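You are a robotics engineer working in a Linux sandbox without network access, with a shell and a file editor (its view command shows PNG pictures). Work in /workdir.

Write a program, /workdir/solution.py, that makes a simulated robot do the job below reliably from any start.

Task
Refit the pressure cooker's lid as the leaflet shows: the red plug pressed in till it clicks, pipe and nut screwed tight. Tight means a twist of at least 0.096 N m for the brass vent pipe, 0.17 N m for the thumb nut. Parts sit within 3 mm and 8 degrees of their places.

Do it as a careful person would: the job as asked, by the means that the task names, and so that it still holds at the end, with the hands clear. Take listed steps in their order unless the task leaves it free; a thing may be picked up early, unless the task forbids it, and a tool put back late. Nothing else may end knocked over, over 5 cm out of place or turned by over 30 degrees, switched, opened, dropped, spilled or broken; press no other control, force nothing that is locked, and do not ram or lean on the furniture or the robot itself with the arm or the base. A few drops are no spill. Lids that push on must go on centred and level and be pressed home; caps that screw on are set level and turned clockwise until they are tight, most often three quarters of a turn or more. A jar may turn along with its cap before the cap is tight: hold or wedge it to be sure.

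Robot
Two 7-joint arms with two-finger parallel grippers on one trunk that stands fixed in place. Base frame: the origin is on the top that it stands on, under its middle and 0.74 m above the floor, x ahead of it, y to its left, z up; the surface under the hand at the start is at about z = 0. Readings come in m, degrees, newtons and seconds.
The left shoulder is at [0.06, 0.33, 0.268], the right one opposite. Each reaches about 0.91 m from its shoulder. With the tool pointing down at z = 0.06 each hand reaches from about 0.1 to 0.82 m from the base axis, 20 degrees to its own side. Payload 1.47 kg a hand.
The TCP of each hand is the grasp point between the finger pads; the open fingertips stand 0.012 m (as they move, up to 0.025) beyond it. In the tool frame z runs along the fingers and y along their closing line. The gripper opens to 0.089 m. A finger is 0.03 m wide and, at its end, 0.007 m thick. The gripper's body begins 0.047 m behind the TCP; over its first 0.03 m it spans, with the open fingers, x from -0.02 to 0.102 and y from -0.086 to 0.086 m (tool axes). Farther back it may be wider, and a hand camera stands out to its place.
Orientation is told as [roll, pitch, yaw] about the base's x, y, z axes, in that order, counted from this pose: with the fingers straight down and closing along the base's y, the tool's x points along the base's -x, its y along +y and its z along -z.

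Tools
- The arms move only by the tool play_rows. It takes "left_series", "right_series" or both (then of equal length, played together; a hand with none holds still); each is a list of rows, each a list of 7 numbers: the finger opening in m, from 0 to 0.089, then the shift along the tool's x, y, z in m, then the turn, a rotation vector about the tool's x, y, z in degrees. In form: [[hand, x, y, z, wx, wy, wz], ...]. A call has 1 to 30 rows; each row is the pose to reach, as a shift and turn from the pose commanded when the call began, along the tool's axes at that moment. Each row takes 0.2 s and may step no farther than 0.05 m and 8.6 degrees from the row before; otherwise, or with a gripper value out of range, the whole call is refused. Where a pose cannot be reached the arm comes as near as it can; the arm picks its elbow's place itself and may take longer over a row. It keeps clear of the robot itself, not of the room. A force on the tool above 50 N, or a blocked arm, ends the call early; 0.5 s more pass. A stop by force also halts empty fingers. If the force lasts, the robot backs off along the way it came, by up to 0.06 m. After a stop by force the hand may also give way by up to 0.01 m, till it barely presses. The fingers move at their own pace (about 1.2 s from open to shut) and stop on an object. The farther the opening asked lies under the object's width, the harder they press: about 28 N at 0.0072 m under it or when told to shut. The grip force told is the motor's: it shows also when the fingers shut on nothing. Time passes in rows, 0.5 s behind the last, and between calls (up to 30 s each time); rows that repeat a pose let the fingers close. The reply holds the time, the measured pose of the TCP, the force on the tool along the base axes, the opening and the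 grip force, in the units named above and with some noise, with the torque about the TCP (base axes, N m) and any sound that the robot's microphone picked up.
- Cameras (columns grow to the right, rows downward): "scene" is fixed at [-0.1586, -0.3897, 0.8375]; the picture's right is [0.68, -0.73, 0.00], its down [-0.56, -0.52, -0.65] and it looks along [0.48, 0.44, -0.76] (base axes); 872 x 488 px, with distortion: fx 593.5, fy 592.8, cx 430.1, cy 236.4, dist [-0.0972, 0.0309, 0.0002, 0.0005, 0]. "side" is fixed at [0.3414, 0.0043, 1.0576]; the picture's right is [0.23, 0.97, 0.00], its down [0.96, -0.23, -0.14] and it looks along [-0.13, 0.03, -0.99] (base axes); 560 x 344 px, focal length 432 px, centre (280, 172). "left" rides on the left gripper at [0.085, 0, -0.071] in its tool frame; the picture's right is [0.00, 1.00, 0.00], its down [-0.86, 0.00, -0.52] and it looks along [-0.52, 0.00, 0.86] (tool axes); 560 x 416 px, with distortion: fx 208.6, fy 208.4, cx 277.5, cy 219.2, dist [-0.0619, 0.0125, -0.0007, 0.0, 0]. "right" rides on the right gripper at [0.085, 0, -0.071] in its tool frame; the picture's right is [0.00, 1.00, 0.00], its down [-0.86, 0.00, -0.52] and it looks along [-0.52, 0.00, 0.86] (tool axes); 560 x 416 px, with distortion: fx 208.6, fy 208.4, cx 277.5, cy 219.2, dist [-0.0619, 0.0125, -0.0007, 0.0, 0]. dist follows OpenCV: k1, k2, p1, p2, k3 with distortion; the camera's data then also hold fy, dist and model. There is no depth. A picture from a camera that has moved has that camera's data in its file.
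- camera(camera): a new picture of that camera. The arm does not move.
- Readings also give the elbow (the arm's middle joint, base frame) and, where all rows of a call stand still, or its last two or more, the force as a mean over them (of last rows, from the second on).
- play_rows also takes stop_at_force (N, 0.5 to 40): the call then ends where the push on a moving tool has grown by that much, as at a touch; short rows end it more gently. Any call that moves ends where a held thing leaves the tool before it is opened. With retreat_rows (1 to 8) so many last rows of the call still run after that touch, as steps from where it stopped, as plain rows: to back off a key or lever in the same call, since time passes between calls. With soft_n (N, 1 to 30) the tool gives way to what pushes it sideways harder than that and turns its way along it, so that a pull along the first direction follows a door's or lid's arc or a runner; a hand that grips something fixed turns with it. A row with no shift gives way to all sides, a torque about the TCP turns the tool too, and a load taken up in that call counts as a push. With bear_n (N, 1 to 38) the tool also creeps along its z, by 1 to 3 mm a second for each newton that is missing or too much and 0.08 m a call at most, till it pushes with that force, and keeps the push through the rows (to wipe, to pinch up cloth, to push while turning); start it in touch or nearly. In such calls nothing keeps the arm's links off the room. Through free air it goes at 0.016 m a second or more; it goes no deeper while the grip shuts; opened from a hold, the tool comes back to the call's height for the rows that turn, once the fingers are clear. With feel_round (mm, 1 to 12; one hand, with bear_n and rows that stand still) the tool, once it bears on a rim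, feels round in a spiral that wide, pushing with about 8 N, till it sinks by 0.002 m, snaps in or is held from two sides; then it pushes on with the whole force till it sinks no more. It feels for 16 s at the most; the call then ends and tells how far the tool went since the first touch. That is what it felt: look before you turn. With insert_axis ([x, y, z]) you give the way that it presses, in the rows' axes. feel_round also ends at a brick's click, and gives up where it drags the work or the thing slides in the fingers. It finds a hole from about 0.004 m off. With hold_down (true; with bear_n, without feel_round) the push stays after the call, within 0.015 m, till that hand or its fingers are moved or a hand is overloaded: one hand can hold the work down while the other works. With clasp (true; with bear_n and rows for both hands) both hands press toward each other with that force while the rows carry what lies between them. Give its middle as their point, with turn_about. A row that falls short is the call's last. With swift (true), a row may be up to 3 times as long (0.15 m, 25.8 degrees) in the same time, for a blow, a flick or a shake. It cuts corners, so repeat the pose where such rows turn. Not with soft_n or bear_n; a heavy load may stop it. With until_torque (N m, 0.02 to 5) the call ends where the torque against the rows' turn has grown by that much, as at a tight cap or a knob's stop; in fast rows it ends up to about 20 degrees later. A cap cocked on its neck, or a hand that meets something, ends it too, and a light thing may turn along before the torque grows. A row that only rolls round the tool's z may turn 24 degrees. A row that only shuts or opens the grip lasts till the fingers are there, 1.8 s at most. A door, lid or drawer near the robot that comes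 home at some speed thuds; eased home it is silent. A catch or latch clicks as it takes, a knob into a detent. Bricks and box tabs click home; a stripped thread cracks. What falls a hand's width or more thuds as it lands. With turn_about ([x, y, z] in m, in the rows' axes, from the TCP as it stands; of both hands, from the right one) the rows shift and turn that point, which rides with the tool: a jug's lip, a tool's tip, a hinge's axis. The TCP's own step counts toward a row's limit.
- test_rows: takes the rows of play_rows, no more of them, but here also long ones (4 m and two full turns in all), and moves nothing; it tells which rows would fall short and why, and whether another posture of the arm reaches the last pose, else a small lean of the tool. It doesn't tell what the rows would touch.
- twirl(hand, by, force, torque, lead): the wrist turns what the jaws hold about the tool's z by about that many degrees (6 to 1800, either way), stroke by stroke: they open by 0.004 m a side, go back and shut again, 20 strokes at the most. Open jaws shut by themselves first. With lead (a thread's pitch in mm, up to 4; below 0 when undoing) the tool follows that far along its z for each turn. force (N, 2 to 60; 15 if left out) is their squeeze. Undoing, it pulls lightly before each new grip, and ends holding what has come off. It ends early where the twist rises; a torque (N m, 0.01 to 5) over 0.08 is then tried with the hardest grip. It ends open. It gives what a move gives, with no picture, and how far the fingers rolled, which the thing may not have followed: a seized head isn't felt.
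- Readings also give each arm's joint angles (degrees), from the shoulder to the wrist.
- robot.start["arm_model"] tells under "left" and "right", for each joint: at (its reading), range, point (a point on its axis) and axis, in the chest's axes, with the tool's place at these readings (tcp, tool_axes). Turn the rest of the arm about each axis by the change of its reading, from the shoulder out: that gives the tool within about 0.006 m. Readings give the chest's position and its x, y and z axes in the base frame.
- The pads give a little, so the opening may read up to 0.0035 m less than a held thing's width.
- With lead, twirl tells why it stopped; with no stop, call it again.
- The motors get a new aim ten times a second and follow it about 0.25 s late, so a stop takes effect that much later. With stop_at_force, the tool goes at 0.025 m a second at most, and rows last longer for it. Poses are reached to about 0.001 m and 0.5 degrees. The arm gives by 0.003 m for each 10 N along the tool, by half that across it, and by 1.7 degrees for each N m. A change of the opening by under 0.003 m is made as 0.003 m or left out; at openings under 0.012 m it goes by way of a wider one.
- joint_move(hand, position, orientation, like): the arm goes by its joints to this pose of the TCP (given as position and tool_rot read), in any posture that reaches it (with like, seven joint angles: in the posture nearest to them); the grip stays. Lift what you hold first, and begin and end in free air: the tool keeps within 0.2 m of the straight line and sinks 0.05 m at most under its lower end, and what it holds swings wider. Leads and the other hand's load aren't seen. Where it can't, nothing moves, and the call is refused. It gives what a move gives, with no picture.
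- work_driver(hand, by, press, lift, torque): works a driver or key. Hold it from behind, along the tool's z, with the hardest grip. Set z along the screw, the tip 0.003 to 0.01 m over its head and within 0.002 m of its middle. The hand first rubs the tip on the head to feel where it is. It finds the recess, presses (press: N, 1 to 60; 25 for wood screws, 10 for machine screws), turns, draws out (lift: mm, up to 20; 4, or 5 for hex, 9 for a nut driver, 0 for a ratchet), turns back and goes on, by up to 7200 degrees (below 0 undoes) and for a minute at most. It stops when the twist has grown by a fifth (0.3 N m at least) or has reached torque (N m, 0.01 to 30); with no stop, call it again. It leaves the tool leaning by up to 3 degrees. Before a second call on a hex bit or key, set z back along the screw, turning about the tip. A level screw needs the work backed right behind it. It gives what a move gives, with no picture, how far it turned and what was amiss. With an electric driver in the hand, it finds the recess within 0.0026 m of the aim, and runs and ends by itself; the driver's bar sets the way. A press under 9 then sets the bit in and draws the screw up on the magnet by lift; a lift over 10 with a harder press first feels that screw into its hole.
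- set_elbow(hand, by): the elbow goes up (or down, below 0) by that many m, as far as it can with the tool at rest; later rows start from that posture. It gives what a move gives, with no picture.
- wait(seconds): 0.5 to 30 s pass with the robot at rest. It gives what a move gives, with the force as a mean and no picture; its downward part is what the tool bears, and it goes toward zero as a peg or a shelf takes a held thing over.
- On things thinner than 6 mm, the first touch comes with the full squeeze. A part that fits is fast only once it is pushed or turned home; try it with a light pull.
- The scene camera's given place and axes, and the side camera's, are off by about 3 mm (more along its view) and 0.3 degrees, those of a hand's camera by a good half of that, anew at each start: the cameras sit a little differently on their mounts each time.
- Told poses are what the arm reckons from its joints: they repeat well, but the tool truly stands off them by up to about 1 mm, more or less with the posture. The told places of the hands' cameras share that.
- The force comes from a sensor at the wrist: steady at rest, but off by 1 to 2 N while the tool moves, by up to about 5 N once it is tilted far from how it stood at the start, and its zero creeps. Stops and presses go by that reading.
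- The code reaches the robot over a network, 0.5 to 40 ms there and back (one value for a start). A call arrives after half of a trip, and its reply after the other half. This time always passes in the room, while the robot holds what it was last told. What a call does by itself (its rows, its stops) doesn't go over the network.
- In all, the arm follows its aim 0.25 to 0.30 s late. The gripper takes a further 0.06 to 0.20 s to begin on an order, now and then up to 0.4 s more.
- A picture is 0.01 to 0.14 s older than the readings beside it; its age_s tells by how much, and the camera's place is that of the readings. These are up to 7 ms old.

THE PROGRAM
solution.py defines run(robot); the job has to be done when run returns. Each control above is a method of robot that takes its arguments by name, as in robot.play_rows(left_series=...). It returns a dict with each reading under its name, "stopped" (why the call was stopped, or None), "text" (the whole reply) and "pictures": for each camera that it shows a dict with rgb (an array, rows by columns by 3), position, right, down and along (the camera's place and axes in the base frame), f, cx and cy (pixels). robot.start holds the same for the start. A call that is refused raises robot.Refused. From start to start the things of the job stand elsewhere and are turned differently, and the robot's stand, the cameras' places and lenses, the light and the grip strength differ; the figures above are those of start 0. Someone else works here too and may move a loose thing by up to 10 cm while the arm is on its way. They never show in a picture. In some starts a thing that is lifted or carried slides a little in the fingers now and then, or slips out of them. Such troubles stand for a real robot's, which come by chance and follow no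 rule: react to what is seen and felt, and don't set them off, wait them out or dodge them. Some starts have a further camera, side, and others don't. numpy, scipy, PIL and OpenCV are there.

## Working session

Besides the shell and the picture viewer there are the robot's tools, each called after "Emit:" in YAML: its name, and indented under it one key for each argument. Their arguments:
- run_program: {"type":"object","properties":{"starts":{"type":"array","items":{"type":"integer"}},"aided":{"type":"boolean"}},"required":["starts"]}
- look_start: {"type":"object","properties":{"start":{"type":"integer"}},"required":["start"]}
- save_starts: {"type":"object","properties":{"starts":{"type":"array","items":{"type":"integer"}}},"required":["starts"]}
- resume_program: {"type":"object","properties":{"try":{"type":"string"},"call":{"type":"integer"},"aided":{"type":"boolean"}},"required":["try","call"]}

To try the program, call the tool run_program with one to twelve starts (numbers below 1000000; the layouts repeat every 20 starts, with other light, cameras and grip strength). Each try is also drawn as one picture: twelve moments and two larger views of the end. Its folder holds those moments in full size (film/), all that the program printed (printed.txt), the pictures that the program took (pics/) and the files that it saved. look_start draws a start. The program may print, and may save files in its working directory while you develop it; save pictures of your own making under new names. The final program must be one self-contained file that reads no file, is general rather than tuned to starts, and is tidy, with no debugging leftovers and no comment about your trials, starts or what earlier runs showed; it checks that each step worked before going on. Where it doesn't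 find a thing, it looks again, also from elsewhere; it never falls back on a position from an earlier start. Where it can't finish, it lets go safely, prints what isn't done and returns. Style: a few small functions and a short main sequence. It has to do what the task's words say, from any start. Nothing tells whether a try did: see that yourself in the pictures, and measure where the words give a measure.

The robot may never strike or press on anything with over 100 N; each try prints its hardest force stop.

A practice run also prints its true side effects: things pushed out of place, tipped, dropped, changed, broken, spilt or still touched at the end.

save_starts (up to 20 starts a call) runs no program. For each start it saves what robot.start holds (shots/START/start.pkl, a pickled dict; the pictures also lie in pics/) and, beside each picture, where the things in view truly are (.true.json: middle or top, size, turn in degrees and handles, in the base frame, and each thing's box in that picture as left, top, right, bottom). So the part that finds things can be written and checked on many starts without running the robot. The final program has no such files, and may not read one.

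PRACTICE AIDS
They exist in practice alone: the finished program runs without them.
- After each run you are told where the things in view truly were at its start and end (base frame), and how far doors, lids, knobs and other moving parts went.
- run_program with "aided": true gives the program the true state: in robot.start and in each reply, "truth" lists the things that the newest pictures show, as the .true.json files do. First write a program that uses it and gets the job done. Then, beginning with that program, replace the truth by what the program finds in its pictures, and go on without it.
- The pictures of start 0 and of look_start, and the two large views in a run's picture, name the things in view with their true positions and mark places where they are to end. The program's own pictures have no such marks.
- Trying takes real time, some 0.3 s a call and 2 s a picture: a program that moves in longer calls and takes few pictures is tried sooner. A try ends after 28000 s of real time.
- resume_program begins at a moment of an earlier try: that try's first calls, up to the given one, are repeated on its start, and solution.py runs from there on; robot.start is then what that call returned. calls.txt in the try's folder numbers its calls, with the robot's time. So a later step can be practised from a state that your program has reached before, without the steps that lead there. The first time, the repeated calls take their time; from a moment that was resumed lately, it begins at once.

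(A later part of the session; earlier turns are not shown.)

View /workdir/runs/002_start1/pics/000_scene.png

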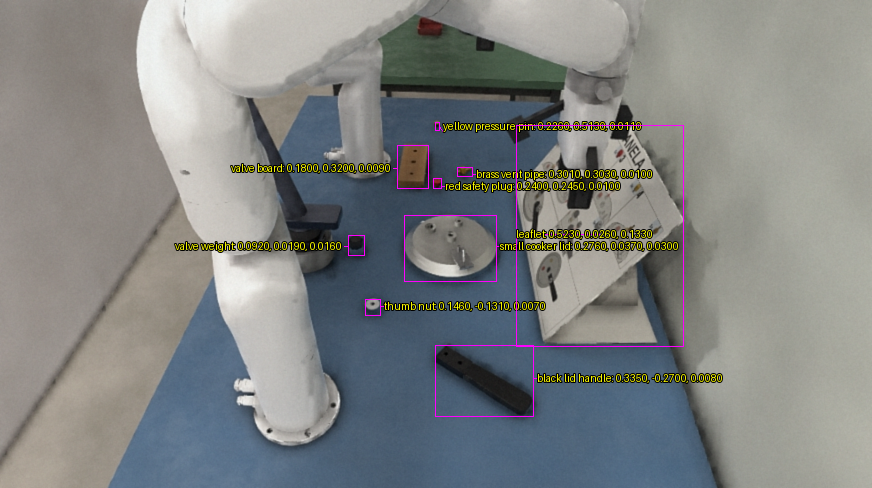

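```bash
cd /workdir; cat > tab.py <<'E'
import json,glob,pickle,numpy as np
for s in range(20):
    T={}
    for f in glob.glob(f'shots/{s}/pics/*.true.json'):
        for t in json.load(open(f))['things']:
            T.setdefault(t['name'],t); T[t['name']].setdefault('cams',[]).append(f.split('_')[1][:2])
    st=pickle.load(open(f'shots/{s}/start.pkl','rb'))
    print('---',s,st['left_position'],st['right_position'],st['chest position'], [ (c,p['rgb'].shape[:2],p['f']) for c,p in st['pictures'].items()], st['pictures']['scene']['position'], st['arm_model']['left']['point'][0], st['arm_model']['right']['point'][0])
    for n in sorted(T):
        t=T[n]; print('  %-22s'%n,t['centre'],t['size'],t['yaw'],t['tilt'],t['foot_top_z'],t['cams'],{k:v for k,v in t.items() if k not in('name','centre','size','yaw','tilt','foot_top_z','cams','box')})
E
python3 tab.py
```

```text
--- 0 [0.415, 0.2052, 0.3117] [0.4027, -0.2284, 0.2705] [0.0, -0.0001, 0.2679] [('scene', (488, 872), 593.5), ('right', (416, 560), 208.6), ('left', (416, 560), 208.6), ('side', (344, 560), 432.0)] [-0.1586 -0.3897  0.8375] [0.06, 0.33, 0.0] [0.06, -0.33, 0.0]
  black lid handle       [0.407, -0.168, 0.008] [0.163, 0.034, 0.016] 101.0 0 [0.0, 0.016] ['si', 'sc', 'ri', 'le'] {}
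  brass vent pipe        [0.272, 0.383, 0.01] [0.019, 0.019, 0.037] -157.0 90 [0.0, 0.019] ['si', 'sc', 'ri', 'le'] {}
  leaflet                [0.558, 0.029, 0.133] [0.42, 0.193, 0.265] -90.0 0 [0.0, 0.265] ['si', 'sc', 'ri', 'le'] {}
  red safety plug        [0.236, 0.083, 0.01] [0.018, 0.018, 0.019] 117.0 0 [0.0, 0.019] ['si', 'sc', 'ri', 'le'] {}
  small cooker lid       [0.222, -0.067, 0.03] [0.183, 0.18, 0.06] 116.0 0 [0.0, 0.06] ['si', 'sc', 'ri', 'le'] {}
  thumb nut              [0.287, -0.224, 0.007] [0.025, 0.025, 0.014] 157.0 0 [0.0, 0.014] ['si', 'sc', 'ri', 'le'] {}
  valve board            [0.23, 0.27, 0.009] [0.16, 0.06, 0.018] -90.0 0 [0.0, 0.018] ['si', 'sc', 'ri', 'le'] {}
  valve weight           [0.385, 0.229, 0.016] [0.03, 0.03, 0.032] -109.0 0 [0.0, 0.032] ['si', 'sc', 'ri', 'le'] {}
  yellow pressure pin    [0.385, 0.144, 0.011] [0.013, 0.013, 0.021] 44.0 0 [0.0, 0.021] ['si', 'sc', 'ri', 'le'] {}
--- 1 [0.3224, 0.2221, 0.3608] [0.4542, -0.0912, 0.2584] [-0.0, 0.0, 0.268] [('scene', (488, 872), 526.1), ('right', (416, 560), 208.6), ('left', (416, 560), 208.6), ('side', (344, 560), 472.6)] [ 0.2755 -0.7354  0.6913] [0.06, 0.33, 0.0] [0.06, -0.33, 0.0]
  black lid handle       [0.335, -0.27, 0.008] [0.163, 0.034, 0.016] -34.0 0 [0.0, 0.016] ['si', 'sc', 'ri', 'le'] {}
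  brass vent pipe        [0.301, 0.303, 0.01] [0.019, 0.019, 0.037] 26.0 90 [0.0, 0.019] ['si', 'sc', 'ri', 'le'] {}
  leaflet                [0.523, 0.026, 0.133] [0.42, 0.193, 0.265] -88.0 0 [0.0, 0.265] ['si', 'sc', 'ri', 'le'] {}
  red safety plug        [0.24, 0.245, 0.01] [0.018, 0.018, 0.019] 42.0 0 [0.0, 0.019] ['si', 'sc', 'ri', 'le'] {}
  small cooker lid       [0.276, 0.037, 0.03] [0.183, 0.18, 0.06] -69.0 0 [0.0, 0.06] ['si', 'sc', 'ri', 'le'] {}
  thumb nut              [0.146, -0.131, 0.007] [0.025, 0.025, 0.014] -70.0 0 [0.0, 0.014] ['si', 'sc', 'ri', 'le'] {}
  valve board            [0.18, 0.32, 0.009] [0.16, 0.06, 0.018] -90.0 0 [0.0, 0.018] ['si', 'sc', 'ri', 'le'] {}
  valve weight           [0.092, 0.019, 0.016] [0.03, 0.03, 0.032] -94.0 0 [0.0, 0.032] ['si', 'sc', 'ri', 'le'] {}
  yellow pressure pin    [0.226, 0.513, 0.011] [0.013, 0.013, 0.021] 132.0 0 [0.0, 0.021] ['si', 'sc', 'ri', 'le'] {}
--- 2 [0.3659, 0.1397, 0.318] [0.3566, -0.1616, 0.3519] [-0.0001, -0.0, 0.2679] [('scene', (488, 872), 617.1), ('right', (416, 560), 208.6), ('left', (416, 560), 208.6), ('side', (344, 560), 453.7)] [0.2737 0.9737 0.8736] [0.06, 0.33, 0.0] [0.06, -0.33, 0.0]
  black lid handle       [0.226, -0.208, 0.008] [0.163, 0.034, 0.016] 28.0 0 [0.0, 0.016] ['si', 'sc', 'ri', 'le'] {}
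  brass vent pipe        [0.467, 0.087, 0.01] [0.019, 0.019, 0.037] 43.0 90 [0.0, 0.019] ['si', 'sc', 'ri', 'le'] {}
  leaflet                [0.624, -0.109, 0.133] [0.42, 0.193, 0.265] -92.0 0 [0.0, 0.265] ['si', 'sc', 'ri', 'le'] {}
  red safety plug        [0.393, 0.094, 0.01] [0.018, 0.018, 0.019] 16.0 0 [0.0, 0.019] ['si', 'sc', 'ri', 'le'] {}
  small cooker lid       [0.219, -0.011, 0.03] [0.183, 0.18, 0.06] -34.0 0 [0.0, 0.06] ['si', 'sc', 'ri', 'le'] {}
  thumb nut              [0.185, -0.392, 0.007] [0.025, 0.025, 0.014] -152.0 0 [0.0, 0.014] ['si', 'sc', 'ri', 'le'] {}
  valve board            [0.28, 0.22, 0.009] [0.16, 0.06, 0.018] -90.0 0 [0.0, 0.018] ['si', 'sc', 'ri', 'le'] {}
  valve weight           [0.151, 0.241, 0.016] [0.03, 0.03, 0.032] -131.0 0 [0.0, 0.032] ['si', 'sc', 'ri', 'le'] {}
  yellow pressure pin    [0.458, 0.173, 0.011] [0.013, 0.013, 0.021] 97.0 0 [0.0, 0.021] ['si', 'sc', 'ri', 'le'] {}
--- 3 [0.3777, 0.1021, 0.3333] [0.4147, -0.2826, 0.2604] [0.0001, -0.0, 0.268] [('scene', (488, 872), 617.1), ('right', (416, 560), 208.6), ('left', (416, 560), 208.6), ('side', (344, 560), 471.1)] [-0.2354  0.4221  1.0685] [0.06, 0.33, 0.0] [0.06, -0.33, 0.0]
  black lid handle       [0.214, -0.373, 0.008] [0.163, 0.034, 0.016] 31.0 0 [0.0, 0.016] ['si', 'sc', 'ri', 'le'] {}
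  brass vent pipe        [0.118, 0.085, 0.01] [0.019, 0.019, 0.037] -19.0 90 [0.0, 0.019] ['si', 'sc', 'ri', 'le'] {}
  leaflet                [0.534, -0.1, 0.133] [0.42, 0.193, 0.265] -90.0 0 [0.0, 0.265] ['si', 'sc', 'ri', 'le'] {}
  red safety plug        [0.384, 0.091, 0.01] [0.018, 0.018, 0.019] -93.0 0 [0.0, 0.019] ['si', 'sc', 'ri', 'le'] {}
  small cooker lid       [0.255, -0.092, 0.03] [0.183, 0.18, 0.06] 153.0 0 [0.0, 0.06] ['si', 'sc', 'ri', 'le'] {}
  thumb nut              [0.374, -0.369, 0.007] [0.025, 0.025, 0.014] -173.0 0 [0.0, 0.014] ['si', 'sc', 'ri', 'le'] {}
  valve board            [0.18, 0.17, 0.009] [0.16, 0.06, 0.018] -90.0 0 [0.0, 0.018] ['si', 'sc', 'ri', 'le'] {}
  valve weight           [0.314, 0.088, 0.016] [0.03, 0.03, 0.032] -30.0 0 [0.0, 0.032] ['si', 'sc', 'ri', 'le'] {}
  yellow pressure pin    [0.047, -0.102, 0.011] [0.013, 0.013, 0.021] 38.0 0 [0.0, 0.021] ['si', 'sc', 'ri', 'le'] {}
--- 4 [0.3735, 0.1176, 0.3597] [0.4165, -0.2759, 0.2637] [-0.0, 0.0, 0.268] [('scene', (488, 872), 550.4), ('right', (416, 560), 208.6), ('left', (416, 560), 208.6), ('side', (344, 560), 437.5)] [0.6291 0.5339 0.8121] [0.06, 0.33, 0.0] [0.06, -0.33, 0.0]
  black lid handle       [0.45, -0.399, 0.008] [0.163, 0.034, 0.016] 87.0 0 [0.0, 0.016] ['si', 'sc', 'ri', 'le'] {}
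  brass vent pipe        [0.218, 0.185, 0.01] [0.019, 0.019, 0.037] 112.0 90 [0.0, 0.019] ['si', 'sc', 'ri', 'le'] {}
  leaflet                [0.634, -0.15, 0.133] [0.42, 0.193, 0.265] -90.0 0 [0.0, 0.265] ['si', 'sc', 'ri', 'le'] {}
  red safety plug        [0.167, -0.034, 0.01] [0.018, 0.018, 0.019] -33.0 0 [0.0, 0.019] ['si', 'sc', 'ri', 'le'] {}
  small cooker lid       [0.393, -0.11, 0.03] [0.183, 0.18, 0.06] -145.0 0 [0.0, 0.06] ['si', 'sc', 'ri', 'le'] {}
  thumb nut              [0.34, -0.281, 0.007] [0.025, 0.025, 0.014] -132.0 0 [0.0, 0.014] ['si', 'sc', 'ri', 'le'] {}
  valve board            [0.28, 0.12, 0.009] [0.16, 0.06, 0.018] -90.0 0 [0.0, 0.018] ['si', 'sc', 'ri', 'le'] {}
  valve weight           [0.303, 0.317, 0.016] [0.03, 0.03, 0.032] -132.0 0 [0.0, 0.032] ['si', 'sc', 'ri', 'le'] {}
  yellow pressure pin    [0.195, -0.092, 0.011] [0.013, 0.013, 0.021] -37.0 0 [0.0, 0.021] ['si', 'sc', 'ri', 'le'] {}
--- 5 [0.3583, 0.2929, 0.361] [0.462, -0.0301, 0.333] [0.0, -0.0, 0.2681] [('scene', (488, 872), 553.2), ('right', (416, 560), 208.6), ('left', (416, 560), 208.6), ('side', (344, 560), 368.2)] [ 0.5217 -0.4536  0.7165] [0.06, 0.33, 0.0] [0.06, -0.33, 0.0]
  black lid handle       [0.231, -0.146, 0.008] [0.163, 0.034, 0.016] 104.0 0 [0.0, 0.016] ['si', 'sc', 'ri', 'le'] {}
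  brass vent pipe        [0.161, 0.285, 0.01] [0.019, 0.019, 0.037] -86.0 90 [0.0, 0.019] ['si', 'sc', 'ri', 'le'] {}
  leaflet                [0.578, 0.047, 0.133] [0.42, 0.193, 0.265] -93.0 0 [0.0, 0.265] ['si', 'sc', 'ri', 'le'] {}
  red safety plug        [0.294, 0.41, 0.01] [0.018, 0.018, 0.019] -139.0 0 [0.0, 0.019] ['si', 'sc', 'ri', 'le'] {}
  small cooker lid       [0.339, 0.082, 0.03] [0.183, 0.18, 0.06] 83.0 0 [0.0, 0.06] ['si', 'sc', 'ri', 'le'] {}
  thumb nut              [0.396, -0.127, 0.007] [0.025, 0.025, 0.014] 51.0 0 [0.0, 0.014] ['si', 'sc', 'ri', 'le'] {}
  valve board            [0.23, 0.32, 0.009] [0.16, 0.06, 0.018] -90.0 0 [0.0, 0.018] ['si', 'sc', 'ri', 'le'] {}
  valve weight           [0.179, 0.094, 0.016] [0.03, 0.03, 0.032] 166.0 0 [0.0, 0.032] ['si', 'sc', 'ri', 'le'] {}
  yellow pressure pin    [0.07, 0.121, 0.011] [0.013, 0.013, 0.021] 139.0 0 [0.0, 0.021] ['si', 'sc', 'ri', 'le'] {}
--- 6 [0.3822, 0.0849, 0.3225] [0.2746, -0.6682, 0.2858] [-0.0, 0.0001, 0.268] [('scene', (488, 872), 617.1), ('right', (416, 560), 208.6), ('left', (416, 560), 208.6), ('side', (344, 560), 472.6)] [ 0.6303 -0.82    0.793 ] [0.06, 0.33, 0.0] [0.06, -0.33, 0.0]
  black lid handle       [0.369, -0.182, 0.008] [0.163, 0.034, 0.016] -146.0 0 [0.0, 0.016] ['si', 'sc', 'ri', 'le'] {}
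  brass vent pipe        [0.284, 0.351, 0.01] [0.019, 0.019, 0.037] -168.0 90 [0.0, 0.019] ['si', 'sc', 'ri', 'le'] {}
  leaflet                [0.618, -0.061, 0.133] [0.42, 0.193, 0.265] -92.0 0 [0.0, 0.265] ['si', 'sc', 'ri', 'le'] {}
  red safety plug        [0.311, -0.044, 0.01] [0.018, 0.018, 0.019] 12.0 0 [0.0, 0.019] ['si', 'sc', 'ri', 'le'] {}
  small cooker lid       [0.175, -0.117, 0.03] [0.183, 0.18, 0.06] -178.0 0 [0.0, 0.06] ['si', 'sc', 'ri', 'le'] {}
  thumb nut              [0.415, -0.062, 0.007] [0.025, 0.025, 0.014] 9.0 0 [0.0, 0.014] ['si', 'sc', 'ri', 'le'] {}
  valve board            [0.28, 0.22, 0.009] [0.16, 0.06, 0.018] -90.0 0 [0.0, 0.018] ['si', 'sc', 'ri', 'le'] {}
  valve weight           [0.134, 0.027, 0.016] [0.03, 0.03, 0.032] -178.0 0 [0.0, 0.032] ['si', 'sc', 'ri', 'le'] {}
  yellow pressure pin    [0.458, 0.066, 0.011] [0.013, 0.013, 0.021] 92.0 0 [0.0, 0.021] ['si', 'sc', 'ri', 'le'] {}
--- 7 [0.3763, 0.1087, 0.304] [0.4141, -0.2065, 0.2788] [-0.0001, -0.0001, 0.268] [('scene', (488, 872), 617.1), ('right', (416, 560), 208.6), ('left', (416, 560), 208.6), ('side', (344, 560), 472.6)] [-0.1346  0.3708  0.8878] [0.06, 0.33, 0.0] [0.06, -0.33, 0.0]
  black lid handle       [0.51, -0.219, 0.008] [0.163, 0.034, 0.016] 171.0 0 [0.0, 0.016] ['si', 'sc', 'ri', 'le'] {}
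  brass vent pipe        [0.166, 0.165, 0.01] [0.019, 0.019, 0.037] 146.0 90 [0.0, 0.019] ['si', 'sc', 'ri', 'le'] {}
  leaflet                [0.602, 0.053, 0.133] [0.42, 0.193, 0.265] -86.0 0 [0.0, 0.265] ['si', 'sc', 'ri', 'le'] {}
  red safety plug        [0.408, 0.202, 0.01] [0.018, 0.018, 0.019] -59.0 0 [0.0, 0.019] ['si', 'sc', 'ri', 'le'] {}
  small cooker lid       [0.175, -0.02, 0.03] [0.183, 0.18, 0.06] -74.0 0 [0.0, 0.06] ['si', 'sc', 'ri', 'le'] {}
  thumb nut              [0.364, -0.166, 0.007] [0.025, 0.025, 0.014] 173.0 0 [0.0, 0.014] ['si', 'sc', 'ri', 'le'] {}
  valve board            [0.28, 0.22, 0.009] [0.16, 0.06, 0.018] -90.0 0 [0.0, 0.018] ['si', 'sc', 'ri', 'le'] {}
  valve weight           [0.373, -0.049, 0.016] [0.03, 0.03, 0.032] 57.0 0 [0.0, 0.032] ['si', 'sc', 'ri', 'le'] {}
  yellow pressure pin    [0.321, -0.08, 0.011] [0.013, 0.013, 0.021] 138.0 0 [0.0, 0.021] ['si', 'sc', 'ri', 'le'] {}
--- 8 [0.3688, 0.1316, 0.3428] [0.3548, -0.1656, 0.3591] [0.0001, 0.0001, 0.2679] [('scene', (488, 872), 565.6), ('right', (416, 560), 208.6), ('left', (416, 560), 208.6), ('side', (344, 560), 472.6)] [0.5398 0.6773 0.7317] [0.06, 0.33, 0.0] [0.06, -0.33, 0.0]
  black lid handle       [0.059, -0.111, 0.008] [0.163, 0.034, 0.016] 14.0 0 [0.0, 0.016] ['si', 'sc', 'ri', 'le'] {}
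  brass vent pipe        [0.434, 0.173, 0.01] [0.019, 0.019, 0.037] -152.0 90 [0.0, 0.019] ['si', 'sc', 'ri', 'le'] {}
  leaflet                [0.606, -0.061, 0.133] [0.42, 0.193, 0.265] -90.0 0 [0.0, 0.265] ['si', 'sc', 'ri', 'le'] {}
  red safety plug        [0.436, 0.086, 0.01] [0.018, 0.018, 0.019] -2.0 0 [0.0, 0.019] ['si', 'sc', 'ri', 'le'] {}
  small cooker lid       [0.381, -0.095, 0.03] [0.183, 0.18, 0.06] 79.0 0 [0.0, 0.06] ['si', 'sc', 'ri', 'le'] {}
  thumb nut              [0.454, -0.273, 0.007] [0.025, 0.025, 0.014] -111.0 0 [0.0, 0.014] ['si', 'sc', 'ri', 'le'] {}
  valve board            [0.28, 0.22, 0.009] [0.16, 0.06, 0.018] -90.0 0 [0.0, 0.018] ['si', 'sc', 'ri', 'le'] {}
  valve weight           [0.227, 0.349, 0.016] [0.03, 0.03, 0.032] -58.0 0 [0.0, 0.032] ['si', 'sc', 'ri', 'le'] {}
  yellow pressure pin    [0.35, 0.05, 0.011] [0.013, 0.013, 0.021] 33.0 0 [0.0, 0.021] ['si', 'sc', 'ri', 'le'] {}
--- 9 [0.357, 0.1609, 0.3341] [0.371, -0.1264, 0.3328] [-0.0, 0.0, 0.2679] [('scene', (488, 872), 595.2), ('right', (416, 560), 208.6), ('left', (416, 560), 208.6), ('side', (344, 560), 472.6)] [ 0.3289 -0.569   0.7941] [0.06, 0.33, 0.0] [0.06, -0.33, 0.0]
  black lid handle       [0.266, -0.208, 0.008] [0.163, 0.034, 0.016] -94.0 0 [0.0, 0.016] ['si', 'sc', 'ri', 'le'] {}
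  brass vent pipe        [0.264, 0.386, 0.01] [0.019, 0.019, 0.037] -13.0 90 [0.0, 0.019] ['si', 'sc', 'ri', 'le'] {}
  leaflet                [0.574, -0.03, 0.133] [0.42, 0.193, 0.265] -88.0 0 [0.0, 0.265] ['si', 'sc', 'ri', 'le'] {}
  red safety plug        [0.138, 0.19, 0.01] [0.018, 0.018, 0.019] 103.0 0 [0.0, 0.019] ['si', 'sc', 'ri', 'le'] {}
  small cooker lid       [0.285, 0.054, 0.03] [0.183, 0.18, 0.06] -90.0 0 [0.0, 0.06] ['si', 'sc', 'ri', 'le'] {}
  thumb nut              [0.249, -0.324, 0.007] [0.025, 0.025, 0.014] 89.0 0 [0.0, 0.014] ['si', 'sc', 'ri', 'le'] {}
  valve board            [0.23, 0.27, 0.009] [0.16, 0.06, 0.018] -90.0 0 [0.0, 0.018] ['si', 'sc', 'ri', 'le'] {}
  valve weight           [0.427, 0.079, 0.016] [0.03, 0.03, 0.032] 111.0 0 [0.0, 0.032] ['si', 'sc', 'ri', 'le'] {}
  yellow pressure pin    [0.166, 0.021, 0.011] [0.013, 0.013, 0.021] 6.0 0 [0.0, 0.021] ['si', 'sc', 'ri', 'le'] {}
--- 10 [0.4514, 0.3553, 0.2928] [0.3882, -0.051, 0.3103] [-0.0, 0.0001, 0.268] [('scene', (488, 872), 554.2), ('right', (416, 560), 208.6), ('left', (416, 560), 208.6), ('side', (344, 560), 422.5)] [ 0.4644 -0.5299  0.7426] [0.06, 0.33, 0.0] [0.06, -0.33, 0.0]
  black lid handle       [0.388, -0.152, 0.008] [0.163, 0.034, 0.016] 104.0 0 [0.0, 0.016] ['si', 'sc', 'ri', 'le'] {}
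  brass vent pipe        [0.409, 0.359, 0.01] [0.019, 0.019, 0.037] 128.0 90 [0.0, 0.019] ['si', 'sc', 'ri', 'le'] {}
  leaflet                [0.636, 0.033, 0.133] [0.42, 0.193, 0.265] -90.0 0 [0.0, 0.265] ['si', 'sc', 'ri', 'le'] {}
  red safety plug        [0.276, 0.111, 0.01] [0.018, 0.018, 0.019] -72.0 0 [0.0, 0.019] ['si', 'sc', 'ri', 'le'] {}
  small cooker lid       [0.422, 0.068, 0.03] [0.183, 0.18, 0.06] 95.0 0 [0.0, 0.06] ['si', 'sc', 'ri', 'le'] {}
  thumb nut              [0.464, -0.144, 0.007] [0.025, 0.025, 0.014] -5.0 0 [0.0, 0.014] ['si', 'sc', 'ri', 'le'] {}
  valve board            [0.28, 0.32, 0.009] [0.16, 0.06, 0.018] -90.0 0 [0.0, 0.018] ['si', 'sc', 'ri', 'le'] {}
  valve weight           [0.185, 0.304, 0.016] [0.03, 0.03, 0.032] 83.0 0 [0.0, 0.032] ['si', 'sc', 'ri', 'le'] {}
  yellow pressure pin    [0.418, 0.236, 0.011] [0.013, 0.013, 0.021] -15.0 0 [0.0, 0.021] ['si', 'sc', 'ri', 'le'] {}
--- 11 [0.397, 0.2379, 0.273] [0.3882, -0.0475, 0.2849] [0.0, -0.0, 0.2681] [('scene', (488, 872), 578.6), ('right', (416, 560), 208.6), ('left', (416, 560), 208.6), ('side', (344, 560), 472.6)] [ 0.2731 -0.592   0.6277] [0.06, 0.33, 0.0] [0.06, -0.33, 0.0]
  black lid handle       [0.161, -0.145, 0.008] [0.163, 0.034, 0.016] -173.0 0 [0.0, 0.016] ['si', 'sc', 'ri', 'le'] {}
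  brass vent pipe        [0.112, 0.13, 0.01] [0.019, 0.019, 0.037] -91.0 90 [0.0, 0.019] ['si', 'sc', 'ri', 'le'] {}
  leaflet                [0.566, -0.046, 0.133] [0.42, 0.193, 0.265] -95.0 0 [0.0, 0.265] ['si', 'sc', 'ri', 'le'] {}
  red safety plug        [0.318, 0.156, 0.01] [0.018, 0.018, 0.019] 21.0 0 [0.0, 0.019] ['si', 'sc', 'ri', 'le'] {}
  small cooker lid       [0.324, 0.031, 0.03] [0.183, 0.18, 0.06] -87.0 0 [0.0, 0.06] ['si', 'sc', 'ri', 'le'] {}
  thumb nut              [0.372, -0.155, 0.007] [0.025, 0.025, 0.014] 133.0 0 [0.0, 0.014] ['si', 'sc', 'ri', 'le'] {}
  valve board            [0.23, 0.32, 0.009] [0.16, 0.06, 0.018] -90.0 0 [0.0, 0.018] ['si', 'sc', 'ri', 'le'] {}
  valve weight           [0.316, 0.259, 0.016] [0.03, 0.03, 0.032] -37.0 0 [0.0, 0.032] ['si', 'sc', 'ri', 'le'] {}
  yellow pressure pin    [0.162, 0.354, 0.011] [0.013, 0.013, 0.021] 180.0 0 [0.0, 0.021] ['si', 'sc', 'ri', 'le'] {}
--- 12 [0.3509, 0.3949, 0.3368] [0.4622, -0.019, 0.2885] [-0.0001, -0.0, 0.268] [('scene', (488, 872), 569.5), ('right', (416, 560), 208.6), ('left', (416, 560), 208.6), ('side', (344, 560), 472.6)] [ 0.267  -0.5783  0.5759] [0.06, 0.33, 0.0] [0.06, -0.33, 0.0]
  black lid handle       [0.126, -0.112, 0.008] [0.163, 0.034, 0.016] -16.0 0 [0.0, 0.016] ['si', 'sc', 'ri', 'le'] {}
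  brass vent pipe        [0.244, 0.339, 0.01] [0.019, 0.019, 0.037] -32.0 90 [0.0, 0.019] ['si', 'sc', 'ri', 'le'] {}
  leaflet                [0.478, 0.068, 0.133] [0.42, 0.193, 0.265] -94.0 0 [0.0, 0.265] ['si', 'sc', 'ri', 'le'] {}
  red safety plug        [0.298, 0.267, 0.01] [0.018, 0.018, 0.019] -7.0 0 [0.0, 0.019] ['si', 'sc', 'ri', 'le'] {}
  small cooker lid       [0.253, 0.078, 0.03] [0.183, 0.18, 0.06] -88.0 0 [0.0, 0.06] ['si', 'sc', 'ri', 'le'] {}
  thumb nut              [0.253, -0.063, 0.007] [0.025, 0.025, 0.014] 161.0 0 [0.0, 0.014] ['si', 'sc', 'ri', 'le'] {}
  valve board            [0.18, 0.32, 0.009] [0.16, 0.06, 0.018] -90.0 0 [0.0, 0.018] ['si', 'sc', 'ri', 'le'] {}
  valve weight           [0.278, 0.217, 0.016] [0.03, 0.03, 0.032] -157.0 0 [0.0, 0.032] ['si', 'sc', 'ri', 'le'] {}
  yellow pressure pin    [0.339, 0.211, 0.011] [0.013, 0.013, 0.021] -26.0 0 [0.0, 0.021] ['si', 'sc', 'ri', 'le'] {}
--- 13 [0.4318, 0.1656, 0.2659] [0.4251, -0.1831, 0.3127] [0.0001, 0.0002, 0.2679] [('scene', (488, 872), 511.4), ('right', (416, 560), 208.6), ('left', (416, 560), 208.6), ('side', (344, 560), 354.2)] [0.2378 0.683  0.637 ] [0.06, 0.33, 0.0] [0.06, -0.33, 0.0]
  black lid handle       [-0.01, -0.187, 0.008] [0.163, 0.034, 0.016] -107.0 0 [0.0, 0.016] ['si', 'sc', 'ri', 'le'] {}
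  brass vent pipe        [0.286, 0.168, 0.01] [0.019, 0.019, 0.037] -20.0 90 [0.0, 0.019] ['si', 'sc', 'ri', 'le'] {}
  leaflet                [0.527, -0.014, 0.133] [0.42, 0.193, 0.265] -91.0 0 [0.0, 0.265] ['si', 'sc', 'ri', 'le'] {}
  red safety plug        [0.114, 0.127, 0.01] [0.018, 0.018, 0.019] -97.0 0 [0.0, 0.019] ['si', 'sc', 'ri', 'le'] {}
  small cooker lid       [0.226, -0.117, 0.03] [0.183, 0.18, 0.06] -74.0 0 [0.0, 0.06] ['si', 'sc', 'ri', 'le'] {}
  thumb nut              [0.374, -0.104, 0.007] [0.025, 0.025, 0.014] 7.0 0 [0.0, 0.014] ['si', 'sc', 'ri', 'le'] {}
  valve board            [0.18, 0.27, 0.009] [0.16, 0.06, 0.018] -90.0 0 [0.0, 0.018] ['si', 'sc', 'ri', 'le'] {}
  valve weight           [0.311, 0.277, 0.016] [0.03, 0.03, 0.032] -14.0 0 [0.0, 0.032] ['si', 'sc', 'ri', 'le'] {}
  yellow pressure pin    [0.266, 0.059, 0.011] [0.013, 0.013, 0.021] -176.0 0 [0.0, 0.021] ['si', 'sc', 'ri', 'le'] {}
--- 14 [0.4374, 0.1503, 0.2527] [0.4208, -0.1928, 0.2836] [-0.0001, 0.0, 0.2681] [('scene', (488, 872), 568.0), ('right', (416, 560), 208.6), ('left', (416, 560), 208.6), ('side', (344, 560), 370.5)] [0.4625 0.6431 0.6017] [0.06, 0.33, 0.0] [0.06, -0.33, 0.0]
  black lid handle       [0.351, -0.296, 0.008] [0.163, 0.034, 0.016] -165.0 0 [0.0, 0.016] ['si', 'sc', 'ri', 'le'] {}
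  brass vent pipe        [0.447, 0.19, 0.01] [0.019, 0.019, 0.037] 99.0 90 [0.0, 0.019] ['si', 'sc', 'ri', 'le'] {}
  leaflet                [0.625, 0.008, 0.133] [0.42, 0.193, 0.265] -91.0 0 [0.0, 0.265] ['si', 'sc', 'ri', 'le'] {}
  red safety plug        [0.221, 0.053, 0.01] [0.018, 0.018, 0.019] -107.0 0 [0.0, 0.019] ['si', 'sc', 'ri', 'le'] {}
  small cooker lid       [0.391, 0.033, 0.03] [0.183, 0.18, 0.06] -67.0 0 [0.0, 0.06] ['si', 'sc', 'ri', 'le'] {}
  thumb nut              [0.328, -0.196, 0.007] [0.025, 0.025, 0.014] 92.0 0 [0.0, 0.014] ['si', 'sc', 'ri', 'le'] {}
  valve board            [0.28, 0.27, 0.009] [0.16, 0.06, 0.018] -90.0 0 [0.0, 0.018] ['si', 'sc', 'ri', 'le'] {}
  valve weight           [0.172, 0.051, 0.016] [0.03, 0.03, 0.032] 144.0 0 [0.0, 0.032] ['si', 'sc', 'ri', 'le'] {}
  yellow pressure pin    [0.241, 0.094, 0.011] [0.013, 0.013, 0.021] -166.0 0 [0.0, 0.021] ['si', 'sc', 'ri', 'le'] {}
--- 15 [0.462, 0.0287, 0.3471] [0.3436, -0.3092, 0.3356] [-0.0001, -0.0002, 0.2678] [('scene', (488, 872), 548.3), ('right', (416, 560), 208.6), ('left', (416, 560), 208.6), ('side', (344, 560), 472.6)] [0.2478 0.6332 0.775 ] [0.06, 0.33, 0.0] [0.06, -0.33, 0.0]
  black lid handle       [0.341, -0.419, 0.008] [0.163, 0.034, 0.016] 121.0 0 [0.0, 0.016] ['si', 'sc', 'ri', 'le'] {}
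  brass vent pipe        [0.193, 0.297, 0.01] [0.019, 0.019, 0.037] 137.0 90 [0.0, 0.019] ['si', 'sc', 'ri', 'le'] {}
  leaflet                [0.574, -0.106, 0.133] [0.42, 0.193, 0.265] -90.0 0 [0.0, 0.265] ['si', 'sc', 'ri', 'le'] {}
  red safety plug        [0.157, 0.211, 0.01] [0.018, 0.018, 0.019] -126.0 0 [0.0, 0.019] ['si', 'sc', 'ri', 'le'] {}
  small cooker lid       [0.262, -0.142, 0.03] [0.183, 0.18, 0.06] -132.0 0 [0.0, 0.06] ['si', 'sc', 'ri', 'le'] {}
  thumb nut              [0.488, -0.394, 0.007] [0.025, 0.025, 0.014] -149.0 0 [0.0, 0.014] ['si', 'sc', 'ri', 'le'] {}
  valve board            [0.28, 0.22, 0.009] [0.16, 0.06, 0.018] -90.0 0 [0.0, 0.018] ['si', 'sc', 'ri', 'le'] {}
  valve weight           [0.186, 0.064, 0.016] [0.03, 0.03, 0.032] 40.0 0 [0.0, 0.032] ['si', 'sc', 'ri', 'le'] {}
  yellow pressure pin    [0.353, 0.227, 0.011] [0.013, 0.013, 0.021] 148.0 0 [0.0, 0.021] ['si', 'sc', 'ri', 'le'] {}
--- 16 [0.3681, 0.1343, 0.3381] [0.3693, -0.1299, 0.3095] [0.0, 0.0001, 0.2679] [('scene', (488, 872), 534.9), ('right', (416, 560), 208.6), ('left', (416, 560), 208.6), ('side', (344, 560), 448.1)] [ 0.4972 -0.641   0.576 ] [0.06, 0.33, 0.0] [0.06, -0.33, 0.0]
  black lid handle       [0.268, -0.257, 0.008] [0.163, 0.034, 0.016] 179.0 0 [0.0, 0.016] ['si', 'sc', 'ri', 'le'] {}
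  brass vent pipe        [0.168, 0.128, 0.01] [0.019, 0.019, 0.037] 154.0 90 [0.0, 0.019] ['si', 'sc', 'ri', 'le'] {}
  leaflet                [0.584, -0.05, 0.133] [0.42, 0.193, 0.265] -90.0 0 [0.0, 0.265] ['si', 'sc', 'ri', 'le'] {}
  red safety plug        [0.241, -0.158, 0.01] [0.018, 0.018, 0.019] 146.0 0 [0.0, 0.019] ['si', 'sc', 'ri', 'le'] {}
  small cooker lid       [0.266, -0.019, 0.03] [0.183, 0.18, 0.06] -101.0 0 [0.0, 0.06] ['si', 'sc', 'ri', 'le'] {}
  thumb nut              [0.408, -0.146, 0.007] [0.025, 0.025, 0.014] -11.0 0 [0.0, 0.014] ['si', 'sc', 'ri', 'le'] {}
  valve board            [0.23, 0.22, 0.009] [0.16, 0.06, 0.018] -90.0 0 [0.0, 0.018] ['si', 'sc', 'ri', 'le'] {}
  valve weight           [0.316, 0.31, 0.016] [0.03, 0.03, 0.032] -19.0 0 [0.0, 0.032] ['si', 'sc', 'ri', 'le'] {}
  yellow pressure pin    [0.442, 0.014, 0.011] [0.013, 0.013, 0.021] 69.0 0 [0.0, 0.021] ['si', 'sc', 'ri', 'le'] {}
--- 17 [0.4385, 0.3714, 0.2658] [0.3835, -0.079, 0.3077] [0.0001, -0.0, 0.268] [('scene', (488, 872), 491.6), ('right', (416, 560), 208.6), ('left', (416, 560), 208.6), ('side', (344, 560), 425.7)] [0.0447 0.759  0.6256] [0.06, 0.33, 0.0] [0.06, -0.33, 0.0]
  black lid handle       [0.243, -0.177, 0.008] [0.163, 0.034, 0.016] 13.0 0 [0.0, 0.016] ['si', 'sc', 'ri', 'le'] {}
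  brass vent pipe        [0.194, 0.4, 0.01] [0.019, 0.019, 0.037] -158.0 90 [0.0, 0.019] ['si', 'sc', 'ri', 'le'] {}
  leaflet                [0.62, 0.085, 0.133] [0.42, 0.193, 0.265] -89.0 0 [0.0, 0.265] ['si', 'sc', 'ri', 'le'] {}
  red safety plug        [0.337, 0.221, 0.01] [0.018, 0.018, 0.019] 25.0 0 [0.0, 0.019] ['si', 'sc', 'ri', 'le'] {}
  small cooker lid       [0.332, 0.088, 0.03] [0.183, 0.18, 0.06] 81.0 0 [0.0, 0.06] ['si', 'sc', 'ri', 'le'] {}
  thumb nut              [0.379, -0.122, 0.007] [0.025, 0.025, 0.014] -105.0 0 [0.0, 0.014] ['si', 'sc', 'ri', 'le'] {}
  valve board            [0.28, 0.42, 0.009] [0.16, 0.06, 0.018] -90.0 0 [0.0, 0.018] ['si', 'sc', 'ri', 'le'] {}
  valve weight           [0.477, 0.135, 0.016] [0.03, 0.03, 0.032] -8.0 0 [0.0, 0.032] ['si', 'sc', 'ri', 'le'] {}
  yellow pressure pin    [0.358, 0.397, 0.011] [0.013, 0.013, 0.021] -91.0 0 [0.0, 0.021] ['si', 'sc', 'ri', 'le'] {}
--- 18 [0.3307, 0.3653, 0.3615] [0.4627, 0.0079, 0.3262] [0.0002, -0.0001, 0.268] [('scene', (488, 872), 617.1), ('right', (416, 560), 208.6), ('left', (416, 560), 208.6), ('side', (344, 560), 422.6)] [0.376  1.0063 0.9131] [0.06, 0.33, 0.0] [0.06, -0.33, 0.0]
  black lid handle       [0.387, -0.239, 0.008] [0.163, 0.034, 0.016] -106.0 0 [0.0, 0.016] ['si', 'sc', 'ri', 'le'] {}
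  brass vent pipe        [0.206, 0.144, 0.01] [0.019, 0.019, 0.037] 138.0 90 [0.0, 0.019] ['si', 'sc', 'ri', 'le'] {}
  leaflet                [0.634, 0.1, 0.133] [0.42, 0.193, 0.265] -90.0 0 [0.0, 0.265] ['si', 'sc', 'ri', 'le'] {}
  red safety plug        [0.185, 0.27, 0.01] [0.018, 0.018, 0.019] -28.0 0 [0.0, 0.019] ['si', 'sc', 'ri', 'le'] {}
  small cooker lid       [0.395, 0.123, 0.03] [0.183, 0.18, 0.06] -71.0 0 [0.0, 0.06] ['si', 'sc', 'ri', 'le'] {}
  thumb nut              [0.22, 0.007, 0.007] [0.025, 0.025, 0.014] -89.0 0 [0.0, 0.014] ['si', 'sc', 'ri', 'le'] {}
  valve board            [0.28, 0.37, 0.009] [0.16, 0.06, 0.018] -90.0 0 [0.0, 0.018] ['si', 'sc', 'ri', 'le'] {}
  valve weight           [0.384, 0.329, 0.016] [0.03, 0.03, 0.032] -51.0 0 [0.0, 0.032] ['si', 'sc', 'ri', 'le'] {}
  yellow pressure pin    [0.109, 0.249, 0.011] [0.013, 0.013, 0.021] -74.0 0 [0.0, 0.021] ['si', 'sc', 'ri', 'le'] {}
--- 19 [0.4016, 0.2302, 0.3194] [0.3865, -0.0656, 0.2843] [0.0, -0.0001, 0.268] [('scene', (488, 872), 538.1), ('right', (416, 560), 208.6), ('left', (416, 560), 208.6), ('side', (344, 560), 472.6)] [ 0.284  -0.6145  0.7298] [0.06, 0.33, 0.0] [0.06, -0.33, 0.0]
  black lid handle       [0.294, -0.197, 0.008] [0.163, 0.034, 0.016] -60.0 0 [0.0, 0.016] ['si', 'sc', 'ri', 'le'] {}
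  brass vent pipe        [0.195, 0.144, 0.01] [0.019, 0.019, 0.037] 4.0 90 [0.0, 0.019] ['si', 'sc', 'ri', 'le'] {}
  leaflet                [0.627, -0.04, 0.133] [0.42, 0.193, 0.265] -91.0 0 [0.0, 0.265] ['si', 'sc', 'ri', 'le'] {}
  red safety plug        [0.37, 0.343, 0.01] [0.018, 0.018, 0.019] -50.0 0 [0.0, 0.019] ['si', 'sc', 'ri', 'le'] {}
  small cooker lid       [0.35, 0.021, 0.03] [0.183, 0.18, 0.06] 172.0 0 [0.0, 0.06] ['si', 'sc', 'ri', 'le'] {}
  thumb nut              [0.382, -0.293, 0.007] [0.025, 0.025, 0.014] 37.0 0 [0.0, 0.014] ['si', 'sc', 'ri', 'le'] {}
  valve board            [0.28, 0.27, 0.009] [0.16, 0.06, 0.018] -90.0 0 [0.0, 0.018] ['si', 'sc', 'ri', 'le'] {}
  valve weight           [0.382, 0.176, 0.016] [0.03, 0.03, 0.032] 8.0 0 [0.0, 0.032] ['si', 'sc', 'ri', 'le'] {}
  yellow pressure pin    [0.181, -0.06, 0.011] [0.013, 0.013, 0.021] -51.0 0 [0.0, 0.021] ['si', 'sc', 'ri', 'le'] {}
```

```bash
cd /workdir; mkdir -p v; cat > mont.py <<'E'
import sys,cv2,numpy as np
def mont(files,out,cols=2,scale=1.0,label=True):
    ims=[cv2.imread(f) if isinstance(f,str) else f for f in files]
    ims=[cv2.resize(i,None,fx=scale,fy=scale,interpolation=cv2.INTER_AREA if scale<1 else cv2.INTER_CUBIC) for i in ims]
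    h=max(i.shape[0] for i in ims); w=max(i.shape[1] for i in ims)
    rows=(len(ims)+cols-1)//cols
    M=np.zeros((rows*h,cols*w,3),np.uint8)
    for k,i in enumerate(ims):
        if label and isinstance(files[k],str): cv2.putText(i,files[k][-34:],(3,12),0,0.4,(0,255,255),1)
        M[k//cols*h:k//cols*h+i.shape[0],k%cols*w:k%cols*w+i.shape[1]]=i
    cv2.imwrite(out,M)
if __name__=='__main__':
    mont(sys.argv[4:],sys.argv[1],int(sys.argv[2]),float(sys.argv[3]))
E
python3 mont.py v/a.png 2 1 shots/{2,3,4,5,6,7}/pics/000_scene.png
python3 - <<'E'
import cv2
i=cv2.imread('/workdir/shots/0/pics/000_scene.png')
cv2.imwrite('/workdir/v/b.png',cv2.resize(i[20:400,260:660],None,fx=3.5,fy=3.5,interpolation=cv2.INTER_CUBIC))
E
```

```text
(no output)
```

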